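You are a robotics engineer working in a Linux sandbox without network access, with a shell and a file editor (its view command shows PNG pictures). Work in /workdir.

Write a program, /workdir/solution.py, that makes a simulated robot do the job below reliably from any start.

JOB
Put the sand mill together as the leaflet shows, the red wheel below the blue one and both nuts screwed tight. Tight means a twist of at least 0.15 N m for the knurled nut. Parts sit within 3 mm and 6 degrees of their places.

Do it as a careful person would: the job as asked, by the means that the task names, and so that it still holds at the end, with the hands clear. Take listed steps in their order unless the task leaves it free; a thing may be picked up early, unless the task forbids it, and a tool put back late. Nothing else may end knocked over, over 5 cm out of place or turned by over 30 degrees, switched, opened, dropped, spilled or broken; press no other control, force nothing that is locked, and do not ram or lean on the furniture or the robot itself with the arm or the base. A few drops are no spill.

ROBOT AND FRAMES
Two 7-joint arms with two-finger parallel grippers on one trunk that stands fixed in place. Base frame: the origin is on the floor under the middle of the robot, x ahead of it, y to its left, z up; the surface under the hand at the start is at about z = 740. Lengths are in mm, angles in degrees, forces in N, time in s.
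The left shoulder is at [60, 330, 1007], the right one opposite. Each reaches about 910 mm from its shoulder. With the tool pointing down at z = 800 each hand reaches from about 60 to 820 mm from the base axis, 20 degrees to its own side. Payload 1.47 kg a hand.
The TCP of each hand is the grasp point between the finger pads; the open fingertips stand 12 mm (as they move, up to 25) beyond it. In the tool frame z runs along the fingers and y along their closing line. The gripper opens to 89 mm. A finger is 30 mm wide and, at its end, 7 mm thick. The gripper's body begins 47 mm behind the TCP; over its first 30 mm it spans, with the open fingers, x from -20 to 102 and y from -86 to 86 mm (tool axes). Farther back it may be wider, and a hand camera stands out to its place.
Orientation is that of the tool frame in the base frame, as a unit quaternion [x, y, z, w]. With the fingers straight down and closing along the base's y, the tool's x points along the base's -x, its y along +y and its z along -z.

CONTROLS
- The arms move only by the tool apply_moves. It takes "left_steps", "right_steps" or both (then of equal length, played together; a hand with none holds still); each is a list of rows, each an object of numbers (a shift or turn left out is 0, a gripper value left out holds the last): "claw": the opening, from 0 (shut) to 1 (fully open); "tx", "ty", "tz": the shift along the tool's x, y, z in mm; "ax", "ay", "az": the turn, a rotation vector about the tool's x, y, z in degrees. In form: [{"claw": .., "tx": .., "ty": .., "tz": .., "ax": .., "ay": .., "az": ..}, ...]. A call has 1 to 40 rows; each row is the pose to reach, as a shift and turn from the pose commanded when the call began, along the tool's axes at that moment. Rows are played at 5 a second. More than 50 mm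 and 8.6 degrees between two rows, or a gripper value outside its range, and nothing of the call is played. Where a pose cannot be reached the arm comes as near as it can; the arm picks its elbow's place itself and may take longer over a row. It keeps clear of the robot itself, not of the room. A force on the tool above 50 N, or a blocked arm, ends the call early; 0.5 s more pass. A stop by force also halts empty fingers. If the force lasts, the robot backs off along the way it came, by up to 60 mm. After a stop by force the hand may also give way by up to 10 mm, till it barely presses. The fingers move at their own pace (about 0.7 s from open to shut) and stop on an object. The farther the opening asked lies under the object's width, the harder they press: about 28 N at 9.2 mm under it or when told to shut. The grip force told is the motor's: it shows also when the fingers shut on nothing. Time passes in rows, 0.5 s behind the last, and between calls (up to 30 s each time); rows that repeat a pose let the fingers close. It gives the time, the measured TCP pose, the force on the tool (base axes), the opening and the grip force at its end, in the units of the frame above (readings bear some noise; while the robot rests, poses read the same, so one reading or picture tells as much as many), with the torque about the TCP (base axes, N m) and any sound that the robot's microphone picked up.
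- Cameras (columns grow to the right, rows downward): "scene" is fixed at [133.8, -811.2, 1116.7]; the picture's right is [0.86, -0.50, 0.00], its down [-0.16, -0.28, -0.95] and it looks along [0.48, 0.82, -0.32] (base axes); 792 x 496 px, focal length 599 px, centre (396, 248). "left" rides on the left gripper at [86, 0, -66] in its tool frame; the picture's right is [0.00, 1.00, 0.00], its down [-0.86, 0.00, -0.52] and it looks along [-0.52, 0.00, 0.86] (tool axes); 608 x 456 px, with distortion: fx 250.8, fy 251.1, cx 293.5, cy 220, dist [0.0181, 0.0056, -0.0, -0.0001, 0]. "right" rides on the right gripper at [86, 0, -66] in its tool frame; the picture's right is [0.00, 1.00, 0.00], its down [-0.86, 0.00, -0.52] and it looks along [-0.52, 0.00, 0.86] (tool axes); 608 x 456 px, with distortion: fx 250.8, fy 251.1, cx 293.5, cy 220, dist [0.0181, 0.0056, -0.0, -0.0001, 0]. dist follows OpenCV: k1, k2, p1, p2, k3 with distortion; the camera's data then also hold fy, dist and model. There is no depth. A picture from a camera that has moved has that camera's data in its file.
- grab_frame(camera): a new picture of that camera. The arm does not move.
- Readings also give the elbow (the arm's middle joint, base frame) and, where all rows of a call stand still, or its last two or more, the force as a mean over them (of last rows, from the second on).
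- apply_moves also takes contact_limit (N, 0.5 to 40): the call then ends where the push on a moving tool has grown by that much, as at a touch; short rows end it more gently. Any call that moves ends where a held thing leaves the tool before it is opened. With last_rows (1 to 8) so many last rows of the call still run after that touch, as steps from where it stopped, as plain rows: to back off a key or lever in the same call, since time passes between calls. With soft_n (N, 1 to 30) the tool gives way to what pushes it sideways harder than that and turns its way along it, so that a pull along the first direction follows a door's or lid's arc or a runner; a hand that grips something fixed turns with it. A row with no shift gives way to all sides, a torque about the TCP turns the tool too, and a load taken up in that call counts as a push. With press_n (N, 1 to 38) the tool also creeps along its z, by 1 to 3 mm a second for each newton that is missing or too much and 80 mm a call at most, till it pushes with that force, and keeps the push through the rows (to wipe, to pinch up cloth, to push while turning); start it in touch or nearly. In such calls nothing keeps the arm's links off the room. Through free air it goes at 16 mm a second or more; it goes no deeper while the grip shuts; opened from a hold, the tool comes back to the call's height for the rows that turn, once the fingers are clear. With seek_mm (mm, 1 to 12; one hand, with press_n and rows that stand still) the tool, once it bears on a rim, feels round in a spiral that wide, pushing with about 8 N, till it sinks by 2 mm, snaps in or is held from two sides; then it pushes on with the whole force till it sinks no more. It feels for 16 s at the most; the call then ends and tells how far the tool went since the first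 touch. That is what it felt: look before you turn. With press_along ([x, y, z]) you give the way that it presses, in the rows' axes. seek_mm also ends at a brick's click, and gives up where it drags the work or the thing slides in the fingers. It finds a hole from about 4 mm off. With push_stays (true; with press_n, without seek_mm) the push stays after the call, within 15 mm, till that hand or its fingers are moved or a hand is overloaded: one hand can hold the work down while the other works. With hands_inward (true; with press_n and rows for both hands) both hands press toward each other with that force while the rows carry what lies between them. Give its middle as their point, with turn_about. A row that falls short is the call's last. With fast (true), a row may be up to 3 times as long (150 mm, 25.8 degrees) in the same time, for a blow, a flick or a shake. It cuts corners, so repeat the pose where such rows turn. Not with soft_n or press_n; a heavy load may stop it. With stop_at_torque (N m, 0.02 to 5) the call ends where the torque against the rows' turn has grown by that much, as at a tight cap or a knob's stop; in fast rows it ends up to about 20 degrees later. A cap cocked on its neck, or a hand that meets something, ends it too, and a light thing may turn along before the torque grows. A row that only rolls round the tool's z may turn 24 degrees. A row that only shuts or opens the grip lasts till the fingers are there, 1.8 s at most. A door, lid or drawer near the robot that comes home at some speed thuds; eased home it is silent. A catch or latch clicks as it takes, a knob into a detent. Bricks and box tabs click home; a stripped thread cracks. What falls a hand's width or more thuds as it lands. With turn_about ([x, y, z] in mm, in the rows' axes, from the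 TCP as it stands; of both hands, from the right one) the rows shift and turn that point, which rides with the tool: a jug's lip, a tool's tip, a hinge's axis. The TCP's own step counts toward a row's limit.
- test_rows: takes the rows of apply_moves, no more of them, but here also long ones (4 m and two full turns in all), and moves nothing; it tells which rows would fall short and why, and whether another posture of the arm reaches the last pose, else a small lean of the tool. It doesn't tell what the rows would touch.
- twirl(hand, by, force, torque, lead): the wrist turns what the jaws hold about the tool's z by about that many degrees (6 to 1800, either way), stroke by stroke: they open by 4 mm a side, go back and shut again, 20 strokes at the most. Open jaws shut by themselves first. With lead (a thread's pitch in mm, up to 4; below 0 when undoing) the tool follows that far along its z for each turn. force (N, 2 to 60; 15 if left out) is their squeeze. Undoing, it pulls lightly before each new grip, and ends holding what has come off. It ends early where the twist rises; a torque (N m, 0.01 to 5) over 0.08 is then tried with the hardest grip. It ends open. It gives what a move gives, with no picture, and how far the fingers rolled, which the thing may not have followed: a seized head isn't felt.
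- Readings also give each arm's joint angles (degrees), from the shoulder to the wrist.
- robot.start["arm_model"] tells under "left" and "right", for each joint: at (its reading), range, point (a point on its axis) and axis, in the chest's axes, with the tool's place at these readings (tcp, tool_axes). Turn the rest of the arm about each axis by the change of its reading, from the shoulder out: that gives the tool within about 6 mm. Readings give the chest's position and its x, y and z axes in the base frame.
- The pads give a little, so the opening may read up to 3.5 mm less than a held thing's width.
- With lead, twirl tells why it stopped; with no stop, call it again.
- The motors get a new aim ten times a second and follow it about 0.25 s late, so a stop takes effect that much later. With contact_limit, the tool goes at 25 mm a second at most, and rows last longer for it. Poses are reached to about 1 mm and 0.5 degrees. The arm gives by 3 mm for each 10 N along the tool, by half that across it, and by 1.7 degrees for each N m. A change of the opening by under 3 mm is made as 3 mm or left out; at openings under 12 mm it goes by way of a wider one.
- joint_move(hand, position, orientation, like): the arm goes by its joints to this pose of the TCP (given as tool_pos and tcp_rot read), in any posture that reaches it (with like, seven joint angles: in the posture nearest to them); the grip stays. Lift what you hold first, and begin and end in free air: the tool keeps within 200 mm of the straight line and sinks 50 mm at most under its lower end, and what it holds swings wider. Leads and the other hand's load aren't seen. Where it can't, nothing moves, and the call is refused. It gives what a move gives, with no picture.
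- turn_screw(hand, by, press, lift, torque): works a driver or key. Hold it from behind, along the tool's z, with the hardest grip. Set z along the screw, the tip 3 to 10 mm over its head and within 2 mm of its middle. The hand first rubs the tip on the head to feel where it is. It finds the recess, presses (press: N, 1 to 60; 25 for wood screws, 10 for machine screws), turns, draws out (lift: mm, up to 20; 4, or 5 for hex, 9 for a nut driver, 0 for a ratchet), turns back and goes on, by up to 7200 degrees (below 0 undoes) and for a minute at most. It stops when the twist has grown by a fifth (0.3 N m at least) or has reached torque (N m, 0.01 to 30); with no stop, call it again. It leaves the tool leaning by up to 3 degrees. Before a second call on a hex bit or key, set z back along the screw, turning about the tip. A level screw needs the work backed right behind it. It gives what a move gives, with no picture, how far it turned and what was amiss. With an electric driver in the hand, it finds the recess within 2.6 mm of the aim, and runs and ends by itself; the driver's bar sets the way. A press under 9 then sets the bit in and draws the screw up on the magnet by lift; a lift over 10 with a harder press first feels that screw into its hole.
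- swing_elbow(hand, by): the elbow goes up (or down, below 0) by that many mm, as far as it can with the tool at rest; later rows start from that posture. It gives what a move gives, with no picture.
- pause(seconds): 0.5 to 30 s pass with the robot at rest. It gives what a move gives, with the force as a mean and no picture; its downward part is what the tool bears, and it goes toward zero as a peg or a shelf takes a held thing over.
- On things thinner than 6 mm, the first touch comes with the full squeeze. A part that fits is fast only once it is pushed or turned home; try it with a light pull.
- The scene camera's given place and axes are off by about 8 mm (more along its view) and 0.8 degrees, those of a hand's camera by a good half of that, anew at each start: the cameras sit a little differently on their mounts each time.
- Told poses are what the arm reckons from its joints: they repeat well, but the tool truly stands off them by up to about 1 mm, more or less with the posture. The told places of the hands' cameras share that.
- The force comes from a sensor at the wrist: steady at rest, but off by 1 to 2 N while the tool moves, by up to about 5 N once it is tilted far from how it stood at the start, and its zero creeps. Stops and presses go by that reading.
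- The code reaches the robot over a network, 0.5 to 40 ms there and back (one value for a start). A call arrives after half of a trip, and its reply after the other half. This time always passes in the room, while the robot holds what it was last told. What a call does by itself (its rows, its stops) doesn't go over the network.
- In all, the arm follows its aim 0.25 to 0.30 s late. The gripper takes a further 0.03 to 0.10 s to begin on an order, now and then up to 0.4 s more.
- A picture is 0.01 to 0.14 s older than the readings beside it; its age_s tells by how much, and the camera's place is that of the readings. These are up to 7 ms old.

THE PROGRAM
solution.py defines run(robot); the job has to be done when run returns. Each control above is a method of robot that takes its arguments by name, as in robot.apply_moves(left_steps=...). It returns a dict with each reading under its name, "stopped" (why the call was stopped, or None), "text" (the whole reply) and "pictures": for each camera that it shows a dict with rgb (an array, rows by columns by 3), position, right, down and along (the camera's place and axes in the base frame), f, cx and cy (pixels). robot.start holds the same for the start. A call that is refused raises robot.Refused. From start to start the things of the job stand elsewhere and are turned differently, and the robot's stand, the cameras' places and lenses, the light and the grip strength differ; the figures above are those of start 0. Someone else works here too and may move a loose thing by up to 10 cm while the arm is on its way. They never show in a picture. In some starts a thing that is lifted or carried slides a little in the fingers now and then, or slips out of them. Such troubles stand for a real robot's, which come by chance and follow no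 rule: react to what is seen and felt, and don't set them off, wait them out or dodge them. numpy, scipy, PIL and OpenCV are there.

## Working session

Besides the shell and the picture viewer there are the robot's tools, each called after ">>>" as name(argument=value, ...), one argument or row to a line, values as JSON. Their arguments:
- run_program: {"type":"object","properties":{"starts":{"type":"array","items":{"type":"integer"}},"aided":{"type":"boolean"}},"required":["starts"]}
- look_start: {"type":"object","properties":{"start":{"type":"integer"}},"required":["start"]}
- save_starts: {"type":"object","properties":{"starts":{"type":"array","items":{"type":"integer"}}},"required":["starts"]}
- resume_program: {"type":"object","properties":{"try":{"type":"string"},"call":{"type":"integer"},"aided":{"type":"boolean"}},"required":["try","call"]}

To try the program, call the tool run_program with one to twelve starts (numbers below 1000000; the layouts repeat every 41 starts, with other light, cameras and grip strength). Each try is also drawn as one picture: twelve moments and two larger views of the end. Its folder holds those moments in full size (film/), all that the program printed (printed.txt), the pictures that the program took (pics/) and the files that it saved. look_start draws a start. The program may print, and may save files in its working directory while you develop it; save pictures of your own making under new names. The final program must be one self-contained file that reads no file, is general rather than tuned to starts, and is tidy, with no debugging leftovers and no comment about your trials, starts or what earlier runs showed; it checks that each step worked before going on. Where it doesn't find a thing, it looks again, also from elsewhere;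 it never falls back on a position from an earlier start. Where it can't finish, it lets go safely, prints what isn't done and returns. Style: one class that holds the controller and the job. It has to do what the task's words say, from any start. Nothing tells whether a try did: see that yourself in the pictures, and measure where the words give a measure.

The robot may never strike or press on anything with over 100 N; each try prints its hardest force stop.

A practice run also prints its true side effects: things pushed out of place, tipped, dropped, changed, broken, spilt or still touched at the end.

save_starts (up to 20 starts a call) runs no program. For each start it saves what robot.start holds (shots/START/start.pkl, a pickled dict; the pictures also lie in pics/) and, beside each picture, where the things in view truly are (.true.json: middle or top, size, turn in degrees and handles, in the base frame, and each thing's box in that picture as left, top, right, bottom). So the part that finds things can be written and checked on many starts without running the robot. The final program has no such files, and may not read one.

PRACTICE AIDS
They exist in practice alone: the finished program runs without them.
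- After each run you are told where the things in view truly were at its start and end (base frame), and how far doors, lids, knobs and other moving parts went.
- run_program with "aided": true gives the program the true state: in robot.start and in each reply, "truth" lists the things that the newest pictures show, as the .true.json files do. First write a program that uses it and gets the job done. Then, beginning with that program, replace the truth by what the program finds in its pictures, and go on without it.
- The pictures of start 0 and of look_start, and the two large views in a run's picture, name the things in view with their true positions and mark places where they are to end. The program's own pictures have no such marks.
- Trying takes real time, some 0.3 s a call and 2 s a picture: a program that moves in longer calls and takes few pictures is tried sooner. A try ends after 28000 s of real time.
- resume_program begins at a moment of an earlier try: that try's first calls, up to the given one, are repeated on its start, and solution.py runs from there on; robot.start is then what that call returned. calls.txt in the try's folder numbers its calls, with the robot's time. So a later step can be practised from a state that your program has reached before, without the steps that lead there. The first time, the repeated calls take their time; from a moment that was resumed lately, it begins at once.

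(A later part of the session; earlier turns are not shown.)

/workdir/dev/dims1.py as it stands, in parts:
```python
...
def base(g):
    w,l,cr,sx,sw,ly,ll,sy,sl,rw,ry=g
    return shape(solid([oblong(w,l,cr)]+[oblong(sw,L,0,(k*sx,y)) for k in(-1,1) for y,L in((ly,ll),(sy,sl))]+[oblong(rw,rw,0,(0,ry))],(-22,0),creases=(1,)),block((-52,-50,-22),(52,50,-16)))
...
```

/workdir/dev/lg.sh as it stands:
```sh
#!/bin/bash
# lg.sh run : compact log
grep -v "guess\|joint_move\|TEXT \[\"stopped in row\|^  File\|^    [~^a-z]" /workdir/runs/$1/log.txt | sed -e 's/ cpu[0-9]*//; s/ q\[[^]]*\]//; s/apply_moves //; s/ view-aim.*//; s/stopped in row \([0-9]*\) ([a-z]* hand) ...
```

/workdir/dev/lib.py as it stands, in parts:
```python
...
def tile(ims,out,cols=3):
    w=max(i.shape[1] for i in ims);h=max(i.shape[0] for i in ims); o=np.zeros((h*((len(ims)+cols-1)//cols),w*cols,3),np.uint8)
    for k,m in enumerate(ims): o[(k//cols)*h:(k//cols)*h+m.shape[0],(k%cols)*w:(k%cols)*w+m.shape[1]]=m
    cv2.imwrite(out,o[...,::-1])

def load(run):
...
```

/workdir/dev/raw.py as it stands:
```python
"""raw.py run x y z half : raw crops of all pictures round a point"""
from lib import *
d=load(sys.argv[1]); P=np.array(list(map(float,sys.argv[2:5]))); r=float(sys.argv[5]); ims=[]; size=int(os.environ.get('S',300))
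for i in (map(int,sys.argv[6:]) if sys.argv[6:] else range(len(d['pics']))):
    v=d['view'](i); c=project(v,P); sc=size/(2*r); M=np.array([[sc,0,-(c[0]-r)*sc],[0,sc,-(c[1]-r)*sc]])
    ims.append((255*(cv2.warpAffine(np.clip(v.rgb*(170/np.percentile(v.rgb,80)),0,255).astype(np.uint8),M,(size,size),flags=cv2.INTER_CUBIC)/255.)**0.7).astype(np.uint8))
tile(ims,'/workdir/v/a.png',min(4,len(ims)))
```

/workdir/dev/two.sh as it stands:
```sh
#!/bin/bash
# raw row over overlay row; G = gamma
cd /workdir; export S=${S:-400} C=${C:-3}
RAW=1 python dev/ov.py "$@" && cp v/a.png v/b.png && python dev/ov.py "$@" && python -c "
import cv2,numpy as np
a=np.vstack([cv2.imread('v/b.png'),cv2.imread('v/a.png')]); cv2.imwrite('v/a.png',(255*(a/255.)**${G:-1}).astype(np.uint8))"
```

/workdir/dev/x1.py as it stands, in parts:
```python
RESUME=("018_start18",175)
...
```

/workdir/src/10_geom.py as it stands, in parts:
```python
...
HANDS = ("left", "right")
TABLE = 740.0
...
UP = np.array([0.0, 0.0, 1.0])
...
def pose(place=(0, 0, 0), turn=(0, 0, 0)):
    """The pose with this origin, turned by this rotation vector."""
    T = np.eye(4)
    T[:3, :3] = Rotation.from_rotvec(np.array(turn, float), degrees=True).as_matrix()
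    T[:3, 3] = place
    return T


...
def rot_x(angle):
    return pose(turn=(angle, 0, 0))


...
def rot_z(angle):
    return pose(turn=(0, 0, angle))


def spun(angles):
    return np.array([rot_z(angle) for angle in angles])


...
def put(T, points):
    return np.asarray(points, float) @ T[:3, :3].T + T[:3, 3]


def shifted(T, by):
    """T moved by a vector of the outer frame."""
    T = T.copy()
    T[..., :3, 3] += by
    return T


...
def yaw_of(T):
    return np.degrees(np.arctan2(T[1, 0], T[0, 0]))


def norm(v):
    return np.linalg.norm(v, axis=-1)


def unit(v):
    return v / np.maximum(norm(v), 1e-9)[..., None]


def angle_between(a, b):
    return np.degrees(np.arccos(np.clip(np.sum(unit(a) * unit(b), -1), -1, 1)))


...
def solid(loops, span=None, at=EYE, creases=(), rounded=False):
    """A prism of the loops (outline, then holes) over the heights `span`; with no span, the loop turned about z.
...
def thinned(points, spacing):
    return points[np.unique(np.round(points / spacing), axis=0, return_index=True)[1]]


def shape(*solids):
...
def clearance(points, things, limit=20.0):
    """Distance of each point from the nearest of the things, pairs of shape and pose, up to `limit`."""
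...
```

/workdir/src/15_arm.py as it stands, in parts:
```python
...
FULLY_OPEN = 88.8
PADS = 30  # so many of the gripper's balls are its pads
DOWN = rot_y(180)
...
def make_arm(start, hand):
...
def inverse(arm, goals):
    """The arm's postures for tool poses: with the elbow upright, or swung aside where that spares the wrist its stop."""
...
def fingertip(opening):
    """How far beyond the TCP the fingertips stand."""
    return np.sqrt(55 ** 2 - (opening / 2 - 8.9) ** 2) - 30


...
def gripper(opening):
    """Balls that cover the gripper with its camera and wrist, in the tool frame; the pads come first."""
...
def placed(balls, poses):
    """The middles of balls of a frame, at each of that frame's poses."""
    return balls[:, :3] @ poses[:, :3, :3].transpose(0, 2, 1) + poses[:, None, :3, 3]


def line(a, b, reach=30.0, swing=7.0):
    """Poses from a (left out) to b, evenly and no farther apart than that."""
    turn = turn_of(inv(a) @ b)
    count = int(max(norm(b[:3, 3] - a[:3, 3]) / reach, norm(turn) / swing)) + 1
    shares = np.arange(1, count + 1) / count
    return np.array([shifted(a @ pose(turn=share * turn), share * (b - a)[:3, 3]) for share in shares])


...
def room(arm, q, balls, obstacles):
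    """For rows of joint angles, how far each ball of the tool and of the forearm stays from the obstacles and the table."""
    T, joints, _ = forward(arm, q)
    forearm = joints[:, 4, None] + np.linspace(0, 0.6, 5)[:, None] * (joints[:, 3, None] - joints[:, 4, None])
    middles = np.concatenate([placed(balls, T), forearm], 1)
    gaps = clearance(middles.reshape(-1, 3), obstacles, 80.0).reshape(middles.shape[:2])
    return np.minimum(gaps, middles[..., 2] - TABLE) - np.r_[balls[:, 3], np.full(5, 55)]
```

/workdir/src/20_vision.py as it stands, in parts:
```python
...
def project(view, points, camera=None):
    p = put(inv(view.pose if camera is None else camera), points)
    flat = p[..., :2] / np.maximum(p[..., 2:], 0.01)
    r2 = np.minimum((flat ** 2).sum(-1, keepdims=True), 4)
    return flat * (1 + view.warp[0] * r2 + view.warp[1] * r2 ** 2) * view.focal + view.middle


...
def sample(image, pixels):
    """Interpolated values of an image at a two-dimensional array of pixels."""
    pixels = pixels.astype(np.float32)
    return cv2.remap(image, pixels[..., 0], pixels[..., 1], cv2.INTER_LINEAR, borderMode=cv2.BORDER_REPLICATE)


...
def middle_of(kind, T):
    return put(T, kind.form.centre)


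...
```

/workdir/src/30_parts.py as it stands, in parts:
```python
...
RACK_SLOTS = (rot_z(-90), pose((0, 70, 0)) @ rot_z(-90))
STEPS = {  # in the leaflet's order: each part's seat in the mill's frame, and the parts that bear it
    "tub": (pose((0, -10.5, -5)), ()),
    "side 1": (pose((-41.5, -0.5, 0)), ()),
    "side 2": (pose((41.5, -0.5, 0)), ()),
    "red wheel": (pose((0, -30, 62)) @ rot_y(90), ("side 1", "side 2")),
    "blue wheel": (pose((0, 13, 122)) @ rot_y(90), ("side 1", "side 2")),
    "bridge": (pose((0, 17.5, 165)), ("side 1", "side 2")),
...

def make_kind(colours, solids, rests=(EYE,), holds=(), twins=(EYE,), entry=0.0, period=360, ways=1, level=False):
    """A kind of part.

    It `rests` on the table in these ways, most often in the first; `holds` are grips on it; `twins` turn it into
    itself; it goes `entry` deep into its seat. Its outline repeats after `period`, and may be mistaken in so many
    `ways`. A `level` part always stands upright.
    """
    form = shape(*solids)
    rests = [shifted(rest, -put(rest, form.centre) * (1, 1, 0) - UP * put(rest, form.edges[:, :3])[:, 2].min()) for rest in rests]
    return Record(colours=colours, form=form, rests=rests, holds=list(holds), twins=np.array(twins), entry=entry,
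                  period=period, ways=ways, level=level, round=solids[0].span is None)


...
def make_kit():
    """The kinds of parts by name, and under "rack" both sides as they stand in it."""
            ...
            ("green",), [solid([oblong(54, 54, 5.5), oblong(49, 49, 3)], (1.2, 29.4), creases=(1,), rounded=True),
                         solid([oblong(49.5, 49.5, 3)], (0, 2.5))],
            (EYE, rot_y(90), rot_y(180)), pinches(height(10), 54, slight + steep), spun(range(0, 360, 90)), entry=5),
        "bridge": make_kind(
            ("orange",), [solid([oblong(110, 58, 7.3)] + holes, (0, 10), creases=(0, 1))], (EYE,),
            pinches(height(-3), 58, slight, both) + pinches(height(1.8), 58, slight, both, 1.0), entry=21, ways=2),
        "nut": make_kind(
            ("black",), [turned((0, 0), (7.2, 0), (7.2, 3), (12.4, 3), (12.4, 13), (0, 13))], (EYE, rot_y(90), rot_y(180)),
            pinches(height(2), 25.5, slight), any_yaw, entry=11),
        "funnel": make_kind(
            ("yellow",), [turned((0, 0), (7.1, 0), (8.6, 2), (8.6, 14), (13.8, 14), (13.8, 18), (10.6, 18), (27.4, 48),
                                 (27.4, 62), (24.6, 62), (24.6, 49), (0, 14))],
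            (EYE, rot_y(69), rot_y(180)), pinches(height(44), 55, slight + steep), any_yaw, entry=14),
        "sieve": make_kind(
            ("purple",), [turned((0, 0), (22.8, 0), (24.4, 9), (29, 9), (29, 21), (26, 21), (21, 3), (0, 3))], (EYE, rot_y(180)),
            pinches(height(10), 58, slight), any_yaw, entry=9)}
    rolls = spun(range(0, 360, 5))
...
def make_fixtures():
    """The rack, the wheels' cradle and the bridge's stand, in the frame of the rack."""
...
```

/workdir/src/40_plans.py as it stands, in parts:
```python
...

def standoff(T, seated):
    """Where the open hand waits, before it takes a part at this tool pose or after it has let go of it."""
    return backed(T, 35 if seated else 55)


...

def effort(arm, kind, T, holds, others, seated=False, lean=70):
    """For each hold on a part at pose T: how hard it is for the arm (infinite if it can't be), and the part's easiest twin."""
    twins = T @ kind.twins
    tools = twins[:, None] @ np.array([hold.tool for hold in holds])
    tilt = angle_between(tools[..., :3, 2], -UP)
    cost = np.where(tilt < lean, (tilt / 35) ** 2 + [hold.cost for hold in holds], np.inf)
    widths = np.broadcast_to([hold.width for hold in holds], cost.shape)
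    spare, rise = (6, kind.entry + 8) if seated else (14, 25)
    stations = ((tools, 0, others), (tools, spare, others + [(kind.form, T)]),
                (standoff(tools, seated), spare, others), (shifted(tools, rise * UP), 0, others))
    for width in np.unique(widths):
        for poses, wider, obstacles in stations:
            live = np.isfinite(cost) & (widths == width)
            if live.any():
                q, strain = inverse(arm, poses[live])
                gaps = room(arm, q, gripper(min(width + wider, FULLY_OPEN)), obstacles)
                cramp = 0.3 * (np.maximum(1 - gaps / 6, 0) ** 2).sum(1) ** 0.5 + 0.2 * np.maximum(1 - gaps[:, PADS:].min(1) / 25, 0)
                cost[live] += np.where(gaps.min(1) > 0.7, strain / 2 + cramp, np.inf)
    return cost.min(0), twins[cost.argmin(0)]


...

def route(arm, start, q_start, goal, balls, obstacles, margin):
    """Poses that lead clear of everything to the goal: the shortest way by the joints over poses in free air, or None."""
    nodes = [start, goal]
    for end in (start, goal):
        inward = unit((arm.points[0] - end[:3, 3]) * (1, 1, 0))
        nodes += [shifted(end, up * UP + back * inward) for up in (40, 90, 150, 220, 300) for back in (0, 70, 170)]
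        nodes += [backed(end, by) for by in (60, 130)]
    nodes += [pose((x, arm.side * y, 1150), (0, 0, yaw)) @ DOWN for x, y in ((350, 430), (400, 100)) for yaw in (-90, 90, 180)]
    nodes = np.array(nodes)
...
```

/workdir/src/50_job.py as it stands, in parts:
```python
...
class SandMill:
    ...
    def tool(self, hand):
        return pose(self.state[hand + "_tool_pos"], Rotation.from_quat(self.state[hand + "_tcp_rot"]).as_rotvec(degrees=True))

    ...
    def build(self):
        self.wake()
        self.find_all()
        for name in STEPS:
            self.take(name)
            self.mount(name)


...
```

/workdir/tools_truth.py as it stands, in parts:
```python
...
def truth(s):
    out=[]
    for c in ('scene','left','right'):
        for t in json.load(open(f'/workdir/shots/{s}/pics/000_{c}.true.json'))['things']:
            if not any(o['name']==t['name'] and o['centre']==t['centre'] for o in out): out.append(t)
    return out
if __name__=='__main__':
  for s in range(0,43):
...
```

```bash
cd /workdir; dev/lg.sh 019_start18 1200 | grep -v "^ #[0-9]* look"; S=300 python dev/raw.py 019_start18 493.5 -20.5 945 70
```

```text
{'stopped': 'the twist at the wrist rose to the torque asked for', 'text': 'time_s: 413.2\nleft_tool_pos: [299.9, 500.1, 1090.4]\nleft_tcp_rot: [0.423, 0.906, 0.0, 0.001]\nleft_ft_force: [-0.2, 0.0, -0.2]\nleft_mean force: [-0.35, 0.05, -0.18]\nleft_ft_torque: [-0.02, -0.04, -0.01]\nleft_grip_width: 39.2\nleft_finger_force: 0.1\nleft_joint angles: [-35.5, -35.6, 0.1, 128.4, 0.1, 87.2, 94.5]\nleft_elbow: [-44.1, 255.9, 1276.1]\nright_tool_pos: [493.1, -20.0, 964.9]\nright_tcp_rot: [0.932, 0.363, 0.005, 0.004]\nright_ft_force: [0.4, 0.4, 0.2]\nright_mean force: [0.56, 0.34, 0.17]\nright_ft_torque: [-0.08, 0.06, -0.01]\nright_grip_width: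 38.4\nright_finger_force: 0.2\nright_joint angles: [20.2, 12.3, 17.1, 102.8, -4.6, 65.1, -3.8]\nright_elbow: [159.0, -276.7, 1283.0]\nchest position: [0.1, 0.0, 1007.0]\nchest axes: [[1.0, 0.0, 0.0], [0.0, 1.0, 0.0], [0.0, 0.0, 1.0]]\nfingers rolled: 183.0\nstrokes: 4\nstopped: the twist at the wrist rose to the torque asked for', 'time_s': 413.2, 'right_tool_pos': [493.1, -20.0, 964.9], 'right_tcp_rot': [0.932, 0.363, 0.005, 0.004], 'right_ft_force': [0.4, 0.4, 0.2], 'right_mean force': [0.56, 0.34, 0.17], 'right_ft_torque': [-0.08, 0.06, -0.01], 'ri
{'stopped': 'the twist at the wrist rose to the torque asked for', 'time_s': 425.0, 'fingers rolled': 1.0, 'strokes': 2, 'pictures': {}}
 #178 427.0s r n2 pos[492.2, -19.7, 964.9] F[1.3, 0.1, 0.4] M[-0.13, -0.02, 0.0] w25.6/22.1 miss[-0.6 0.3 0. ][ 0.04 -0.11 0. ]
 #179 428.4s r n4 pos[492.3, -19.2, 964.9] F[0.6, 0.0, 0.5] M[-0.09, 0.07, 0.2] w25.6/21.8 miss[-0.5 0.8 0. ][-0.09 -0.14 0.55]
 #180 429.7s r n4 pos[492.4, -19.2, 964.9] F[0.6, 0.3, 0.3] M[-0.07, 0.05, 0.17] w25.6/21.9 miss[-0.4 0.8 0. ][-0.24 -0.06 0.23]
 #181 431.1s r n4 pos[492.4, -19.2, 964.9] F[0.5, 0.4, 0.3] M[-0.09, 0.06, 0.16] w25.9/22.1 miss[-0.4 0.8 0. ][-0.26 -0.05 0.45]
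 #182 432.4s r n4 pos[492.4, -19.3, 964.9] F[0.7, 0.4, 0.2] M[-0.1, 0.07, 0.16] w25.9/22.0 miss[-0.4 0.7 0. ][-0.19 0.1 0.28]
 #183 433.8s r n4 pos[492.5, -19.4, 964.9] F[0.7, 0.5, 0.2] M[-0.06, 0.03, 0.14] w25.9/21.8 miss[-0.3 0.6 0. ][-0.03 -0.09 0.28]
 #184 435.2s r n4 pos[492.6, -19.4, 964.9] F[0.9, 0.3, 0.2] M[-0.1, 0.09, 0.12] w25.9/21.9 miss[-0.2 0.6 0. ][-0.05 -0.08 0.25]
 #185 436.3s r n2 pos[492.4, -19.3, 964.8] F[0.6, 0.5, 0.1] M[-0.08, 0.09, -0.01] w38.1/0.1 miss[-0.4 0.7 -0.1][-0.07 0.03 0.03]
```

```bash
cd /workdir && cat > dev/top.py <<'E'
"""top.py run x y z half : pictures warped onto a level plane"""
from lib import *
d=load(sys.argv[1]); P=np.array(list(map(float,sys.argv[2:5]))); r=float(sys.argv[5]); ims=[]; size=int(os.environ.get('S',400))
g=np.linspace(-r,r,size); G=P+np.stack([-g[:,None]+0*g,-g[None]+0*g[:,None],np.zeros((size,size))],-1)
for i in (map(int,sys.argv[6:]) if sys.argv[6:] else range(len(d['pics']))):
    v=d['view'](i); im=sample(v.rgb*(170/np.percentile(v.rgb,80)),project(v,G)); im=(255*np.clip(im/255.,0,1)**0.6).astype(np.uint8)
    for a in range(0,360,30): cv2.line(im,(size//2,size//2),(int(size/2*(1+np.cos(np.radians(a)))),int(size/2*(1+np.sin(np.radians(a))))),(255,255,0),1)
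    ims.append(im)
tile(ims,'/workdir/v/a.png',min(3,len(ims)))
E
python dev/top.py 019_start18 494.3 -20.3 950 17
```

```text
(no output)
```

View /workdir/v/a.png

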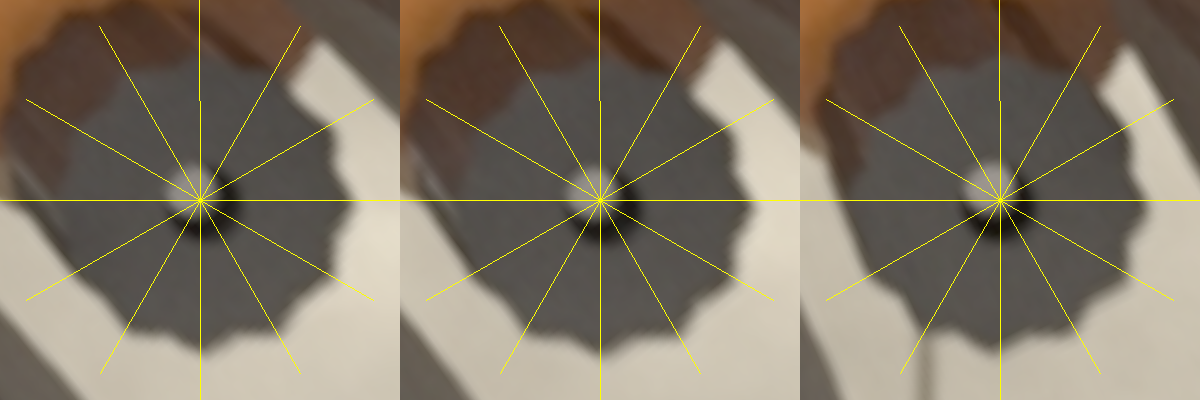

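```bash
cd /workdir
python - <<'E'
s=open('src/40_plans.py').read()
a=s.index("def effort("); b=s.index("def route(")
s=s[:a]+'''def effort(arm, kind, T, holds, others, seated):
    """For each hold on a part at pose T: how hard it is for the arm (infinite if it can't be), and the part's easiest twin."""
    twins = T @ kind.twins
    tools = twins[:, None] @ np.array([hold.tool for hold in holds])
    tilt = angle_between(tools[..., :3, 2], -UP)
    cost = np.where(tilt < (4 if seated and kind.screwed else 72), (tilt / 35) ** 2 + [hold.cost for hold in holds], np.inf)
    widths = np.broadcast_to([hold.width for hold in holds], cost.shape)
    spare = LETTING_GO if seated else TAKING
    stations = ((tools, 0, others), (tools, spare, others + [(kind.form, T)]),
                (standoff(tools, seated), spare, others), (shifted(tools, (kind.entry + LIFT) * UP), 0, others))
    for width in np.unique(widths):
        for poses, wider, obstacles in stations:
            live = np.isfinite(cost) & (widths == width)
            if live.any():
                q, strain = inverse(arm, poses[live])
                gaps = room(arm, q, gripper(min(width + wider, FULLY_OPEN)), obstacles)
                cramp = 0.3 * norm(np.maximum(1 - gaps / 6, 0)) + 0.2 * np.maximum(1 - gaps[:, PADS:].min(1) / 25, 0)
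                cost[live] += np.where(gaps.min(1) > 0.7, strain / 2 + cramp, np.inf)
    return cost.min(0), twins[cost.argmin(0)]


def plan(arms, kind, start, seat, stops, others, held, whim):
    """The first leg of the easiest way for a part from pose `start` to its seat, if need be by way of stops on the table.

    With no seat, any stop is the goal. `whim` lets chance choose among ways that are nearly as easy.
    Returns the whole way's effort, the hand and the hold, the part's poses (as twins) at the leg's two ends and
    whether the leg ends in the seat; None if there is no way.
    """
    holds = kind.holds + ([held.hold] if held else [])
    poses = [start] + stops + ([] if seat is None else [seat])
    tables = [[effort(arms[hand], kind, T, holds, others, T is seat) for hand in HANDS] for T in poses]
    cost = np.array([[table[0] for table in row] for row in tables]) + whim * np.random.random((len(poses), 2, len(holds)))
    if held:
        cost[:, :, -1] += np.where(np.arange(2) == HANDS.index(held.hand), 0, np.inf)
        cost[0, :, :-1], cost[0, HANDS.index(held.hand), -1] = np.inf, 0
    legs = (cost[:, None] + cost).reshape(len(poses), len(poses), -1) + 4
    if held:
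        legs[1:, 1:, len(holds) - 1::len(holds)] = np.inf
    goals = range(1, len(poses)) if seat is None else [len(poses) - 1]
    total, before, _ = dijkstra(legs.min(2), indices=goals, return_predecessors=True, min_only=True)
    if np.isinf(total[0]):
        return None
    end = before[0]
    side, k = divmod(legs[0, end].argmin(), len(holds))
    return Record(effort=total[0], hand=HANDS[side], hold=holds[k], start=tables[0][side][1][k], end=tables[end][side][1][k],
                  seated=poses[end] is seat)


def table_grid(ground):
    """Points on the table, of which only the part within the outline `ground` is known."""
    grid = np.array([(x, y, TABLE) for x in np.arange(300, 800, 10.0) for y in np.arange(-400, 400, 10.0)])
    return grid, np.array([cv2.pointPolygonTest(ground, tuple(point[:2]), True) for point in grid])


def table_stops(kind, rests, ground, others):
    """Poses in which a part could be set down, on a few free places that both hands reach."""
    grid, inside = table_grid(ground)
    gaps = np.minimum(clearance(grid + 4 * UP, others, 110.0), clearance(grid + 45 * UP, others, 110.0))
    worth = np.where((inside > 0) & (gaps > kind.form.radius + 12), gaps - 0.15 * norm((grid - (470, 0, TABLE)) * (1, 1.5, 0)), -np.inf)
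    stops = []
    for _ in range(3):
        if np.isfinite(worth.max()):
            place = grid[worth.argmax()]
            worth[norm(grid - place) < 90] = -np.inf
            for rest in rests:
                yaws = (0,) if kind.round and abs(rest[2, 2]) > 0.99 else range(0, 360, 40) if kind.period == 360 else range(0, 180, 30)
                stops += [shifted(turn @ rest, place) for turn in spun(yaws)]
    return stops


def strain_at(arms, kit, bases):
    """How strained the arms would be over the highest seats that allow no lean, for each of these poses of the base."""
    def strain(hand, name):
        kind = kit[name.split()[0]]
        seats = shifted(bases @ STEPS[name][0], (kind.entry + LIFT + 15) * UP)
        return np.min([inverse(arms[hand], seats @ kind.holds[0].tool @ turn)[1] for turn in spun((0, 180))], 0)

    return np.max([strain("left", name) for name in ("side 1", "side 2")]
                  + [np.minimum(*(strain(hand, name) for hand in HANDS)) for name in ("nut 1", "nut 2")], 0)


def lane(base, B, shift):
    """Points round the foot of the base all along a shift."""
    foot = put(B, np.c_[thinned(base.form.edges[:, :2], 12), np.full(len(thinned(base.form.edges[:, :2], 12)), -19)])
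    return (foot + np.linspace(0, shift, int(norm(shift) / 25) + 2)[:, None]).reshape(-1, 3)


def workplace(arms, kit, B, ground, fixtures, loose):
    """The shortest shift of the base that brings all seats within reach and has fewest loose parts in its way, or None."""
    grid, inside = table_grid(ground)
    shifts = (grid - B[:3, 3]) * (1, 1, 0)
    shifts = shifts[(norm(shifts) < 200) & (inside > 20)]
    strain = strain_at(arms, kit, shifted(np.tile(B, (len(shifts), 1, 1)), shifts))
    cost = norm(shifts) + 60 * strain
    best = (np.inf, None)
    for k in np.argsort(cost):
        if cost[k] >= best[0]:
            break
        points = lane(kit["base"], B, shifts[k])
        start = min(clearance(lane(kit["base"], B, 0 * shifts[k]), fixtures).min() - 1, 8)
        if clearance(points, fixtures).min() > start:
            total = cost[k] + 40 * sum(clearance(points, [thing]).min() < 6 for thing in loose)
            best = min(best, (total, shifts[k]), key=lambda pair: pair[0])
    return best[1]


def hook(arms, B, shift, others):
    """The hand and the tool's pose with which to draw the base by its recess along a shift, or None."""
    balls, best = gripper(HOOK), (np.inf, None)
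    for hand, arm in arms.items():
        about = np.cross(unit((B[:3, 3] - arm.points[0]) * (1, 1, 0)), UP)
        leans = np.repeat((0, 8, 16, 24), 4)
        tools = np.array([pose(turn=lean * about) @ rot_z(yaw_of(B) + 90 * k) @ DOWN for k, lean in enumerate(leans)])
        tips = tools[:, :3, 2] * fingertip(HOOK)
        tips[:, 2] = (placed(balls, tools)[..., 2] - balls[:, 3]).min(1)
        tools = shifted(tools, put(B @ STEPS["tub"][0], (0, 0, 1)) - tips)
        cost = (leans / 12) ** 2
        for poses in (tools, standoff(tools, True), shifted(tools, shift / 2), shifted(tools, shift)):
            q, strain = inverse(arm, poses)
            cost = cost + np.where(room(arm, q, balls, others).min(1) > 8, strain, np.inf)
        best = min(best, (cost.min(), (hand, tools[cost.argmin()])), key=lambda pair: pair[0])
    return best[1]


'''+s[b:]
s=s.replace("def standoff(","""TAKING, LETTING_GO = 14, 7  # by how much the jaws stand wider than a part
LIFT = 20.0  # how far a part is lifted, beyond its entry, before it is carried
HOOK = 32.0  # the opening at which the fingers fit into the base's recess


def standoff(""")
open('src/40_plans.py','w').write(s)
s=open('src/30_parts.py').read()
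s=s.replace("ways=1, level=False):","ways=1, level=False, screwed=False):").replace("level=level, round=","level=level, screwed=screwed, round=")
s=s.replace("any_yaw, entry=11),","any_yaw, entry=11, screwed=True),")
s=s.replace("A `level` part always stands upright.","A `level` part always stands upright, and a `screwed` one is seated by turning the upright tool.")
open('src/30_parts.py','w').write(s)
E
cat > dev/t_drag.py <<'E'
from lib import *
from tools_truth import truth
kit=make_kit(); FX=make_fixtures()
def world(s):
    TR=truth(s); b=[t for t in TR if 'base' in t['name']][0]; B=pose((*b['centre'][:2],762),(0,0,b['yaw']))
    S=min((t['centre'] for t in TR if t['name']=='mill side'),key=lambda c:c[1]); R=pose((S[0],S[1],762))
    P={'base':B,'side 1':R@RACK_SLOTS[0],'side 2':R@RACK_SLOTS[1]}; w=['red wheel','blue wheel']; n=['nut 1','nut 2']
    for t in TR:
        k=t['name'].split()[-1]
        if k in('base','side','leaflet'): continue
        name=w.pop(0) if k=='wheel' else n.pop(0) if k=='nut' else k; kind=kit[name.split()[0]]
        T=rot_z(t['yaw'])@(kind.rests[1] if k=='funnel' and t['tilt']>30 else kind.rests[0]); P[name]=shifted(T,np.array(t['centre'])-middle_of(kind,T)); P[name][2,3]+=max(0,740-put(P[name],kind.form.edges[:,:3])[:,2].min())
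    fx=[(f,R) for f in FX]+[(shape(solid([[(-4, 0), (200, 0), (200, 270), (152, 270)]], (-215,215), rot_x(90))),pose((S[0]+165,0,740)))]
    st=pickle.load(open(f'/workdir/shots/{s}/start.pkl','rb')); arms={h:make_arm(st,h) for h in HANDS}
    ground=cv2.convexHull(np.vstack([put(T,f.cloud)[:,:2] for f,T in fx+[(kit[n.split()[0]].form,T) for n,T in P.items()]]).astype(np.float32))
    return P,fx,arms,ground
if __name__=='__main__':
  for s in range(41):
    P,fx,arms,ground=world(s); B=P['base']; t0=time.time(); st=strain_at(arms,kit,B[None])[0]
    if st>0.3:
        loose={n:(kit[n.split()[0]].form,T) for n,T in P.items() if n!='base'}
        sh=workplace(arms,kit,B,ground,fx,list(loose.values()))
        if sh is None: print(s,'NONE'); continue
        way=[n for n,t in loose.items() if clearance(lane(kit['base'],B,sh),[t]).min()<6]
        h=hook(arms,B,sh,fx+[t for n,t in loose.items() if n not in way])
        print(s,round(st,2),sh,int(norm(sh)),way,h and (h[0],int(angle_between(h[1][:3,2],-UP))),round(time.time()-t0,1))
E
python dev/t_drag.py
```

```text
0 0.34 [-13.   6.  -0.] 14 [] ('left', 0) 0.5
2 inf [-129.  -15.   -0.] 129 ['nut 1'] ('left', 7) 0.8
7 0.66 [-20.   0.  -0.] 20 [] ('left', 0) 0.6
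13 inf [-76.   8.  -0.] 76 [] ('left', 0) 0.6
14 inf [-37.   0.  -0.] 37 [] ('left', 0) 0.5
16 0.38 [-5.  7. -0.] 8 [] ('left', 0) 0.7
22 inf [-99.  49.  -0.] 110 [] ('right', 0) 0.6
23 inf [-74.  10.  -0.] 74 [] ('right', 0) 0.5
25 inf [-19.  18.  -0.] 26 [] ('left', 0) 0.5
36 inf [-57.  23.  -0.] 61 [] ('right', 0) 0.5
37 0.35 [-4.  0. -0.] 4 [] ('left', 0) 0.6
39 inf [-91.   7.  -0.] 91 [] ('left', 7) 0.5
40 inf [-48.  58.  -0.] 75 [] ('left', 0) 0.6
```

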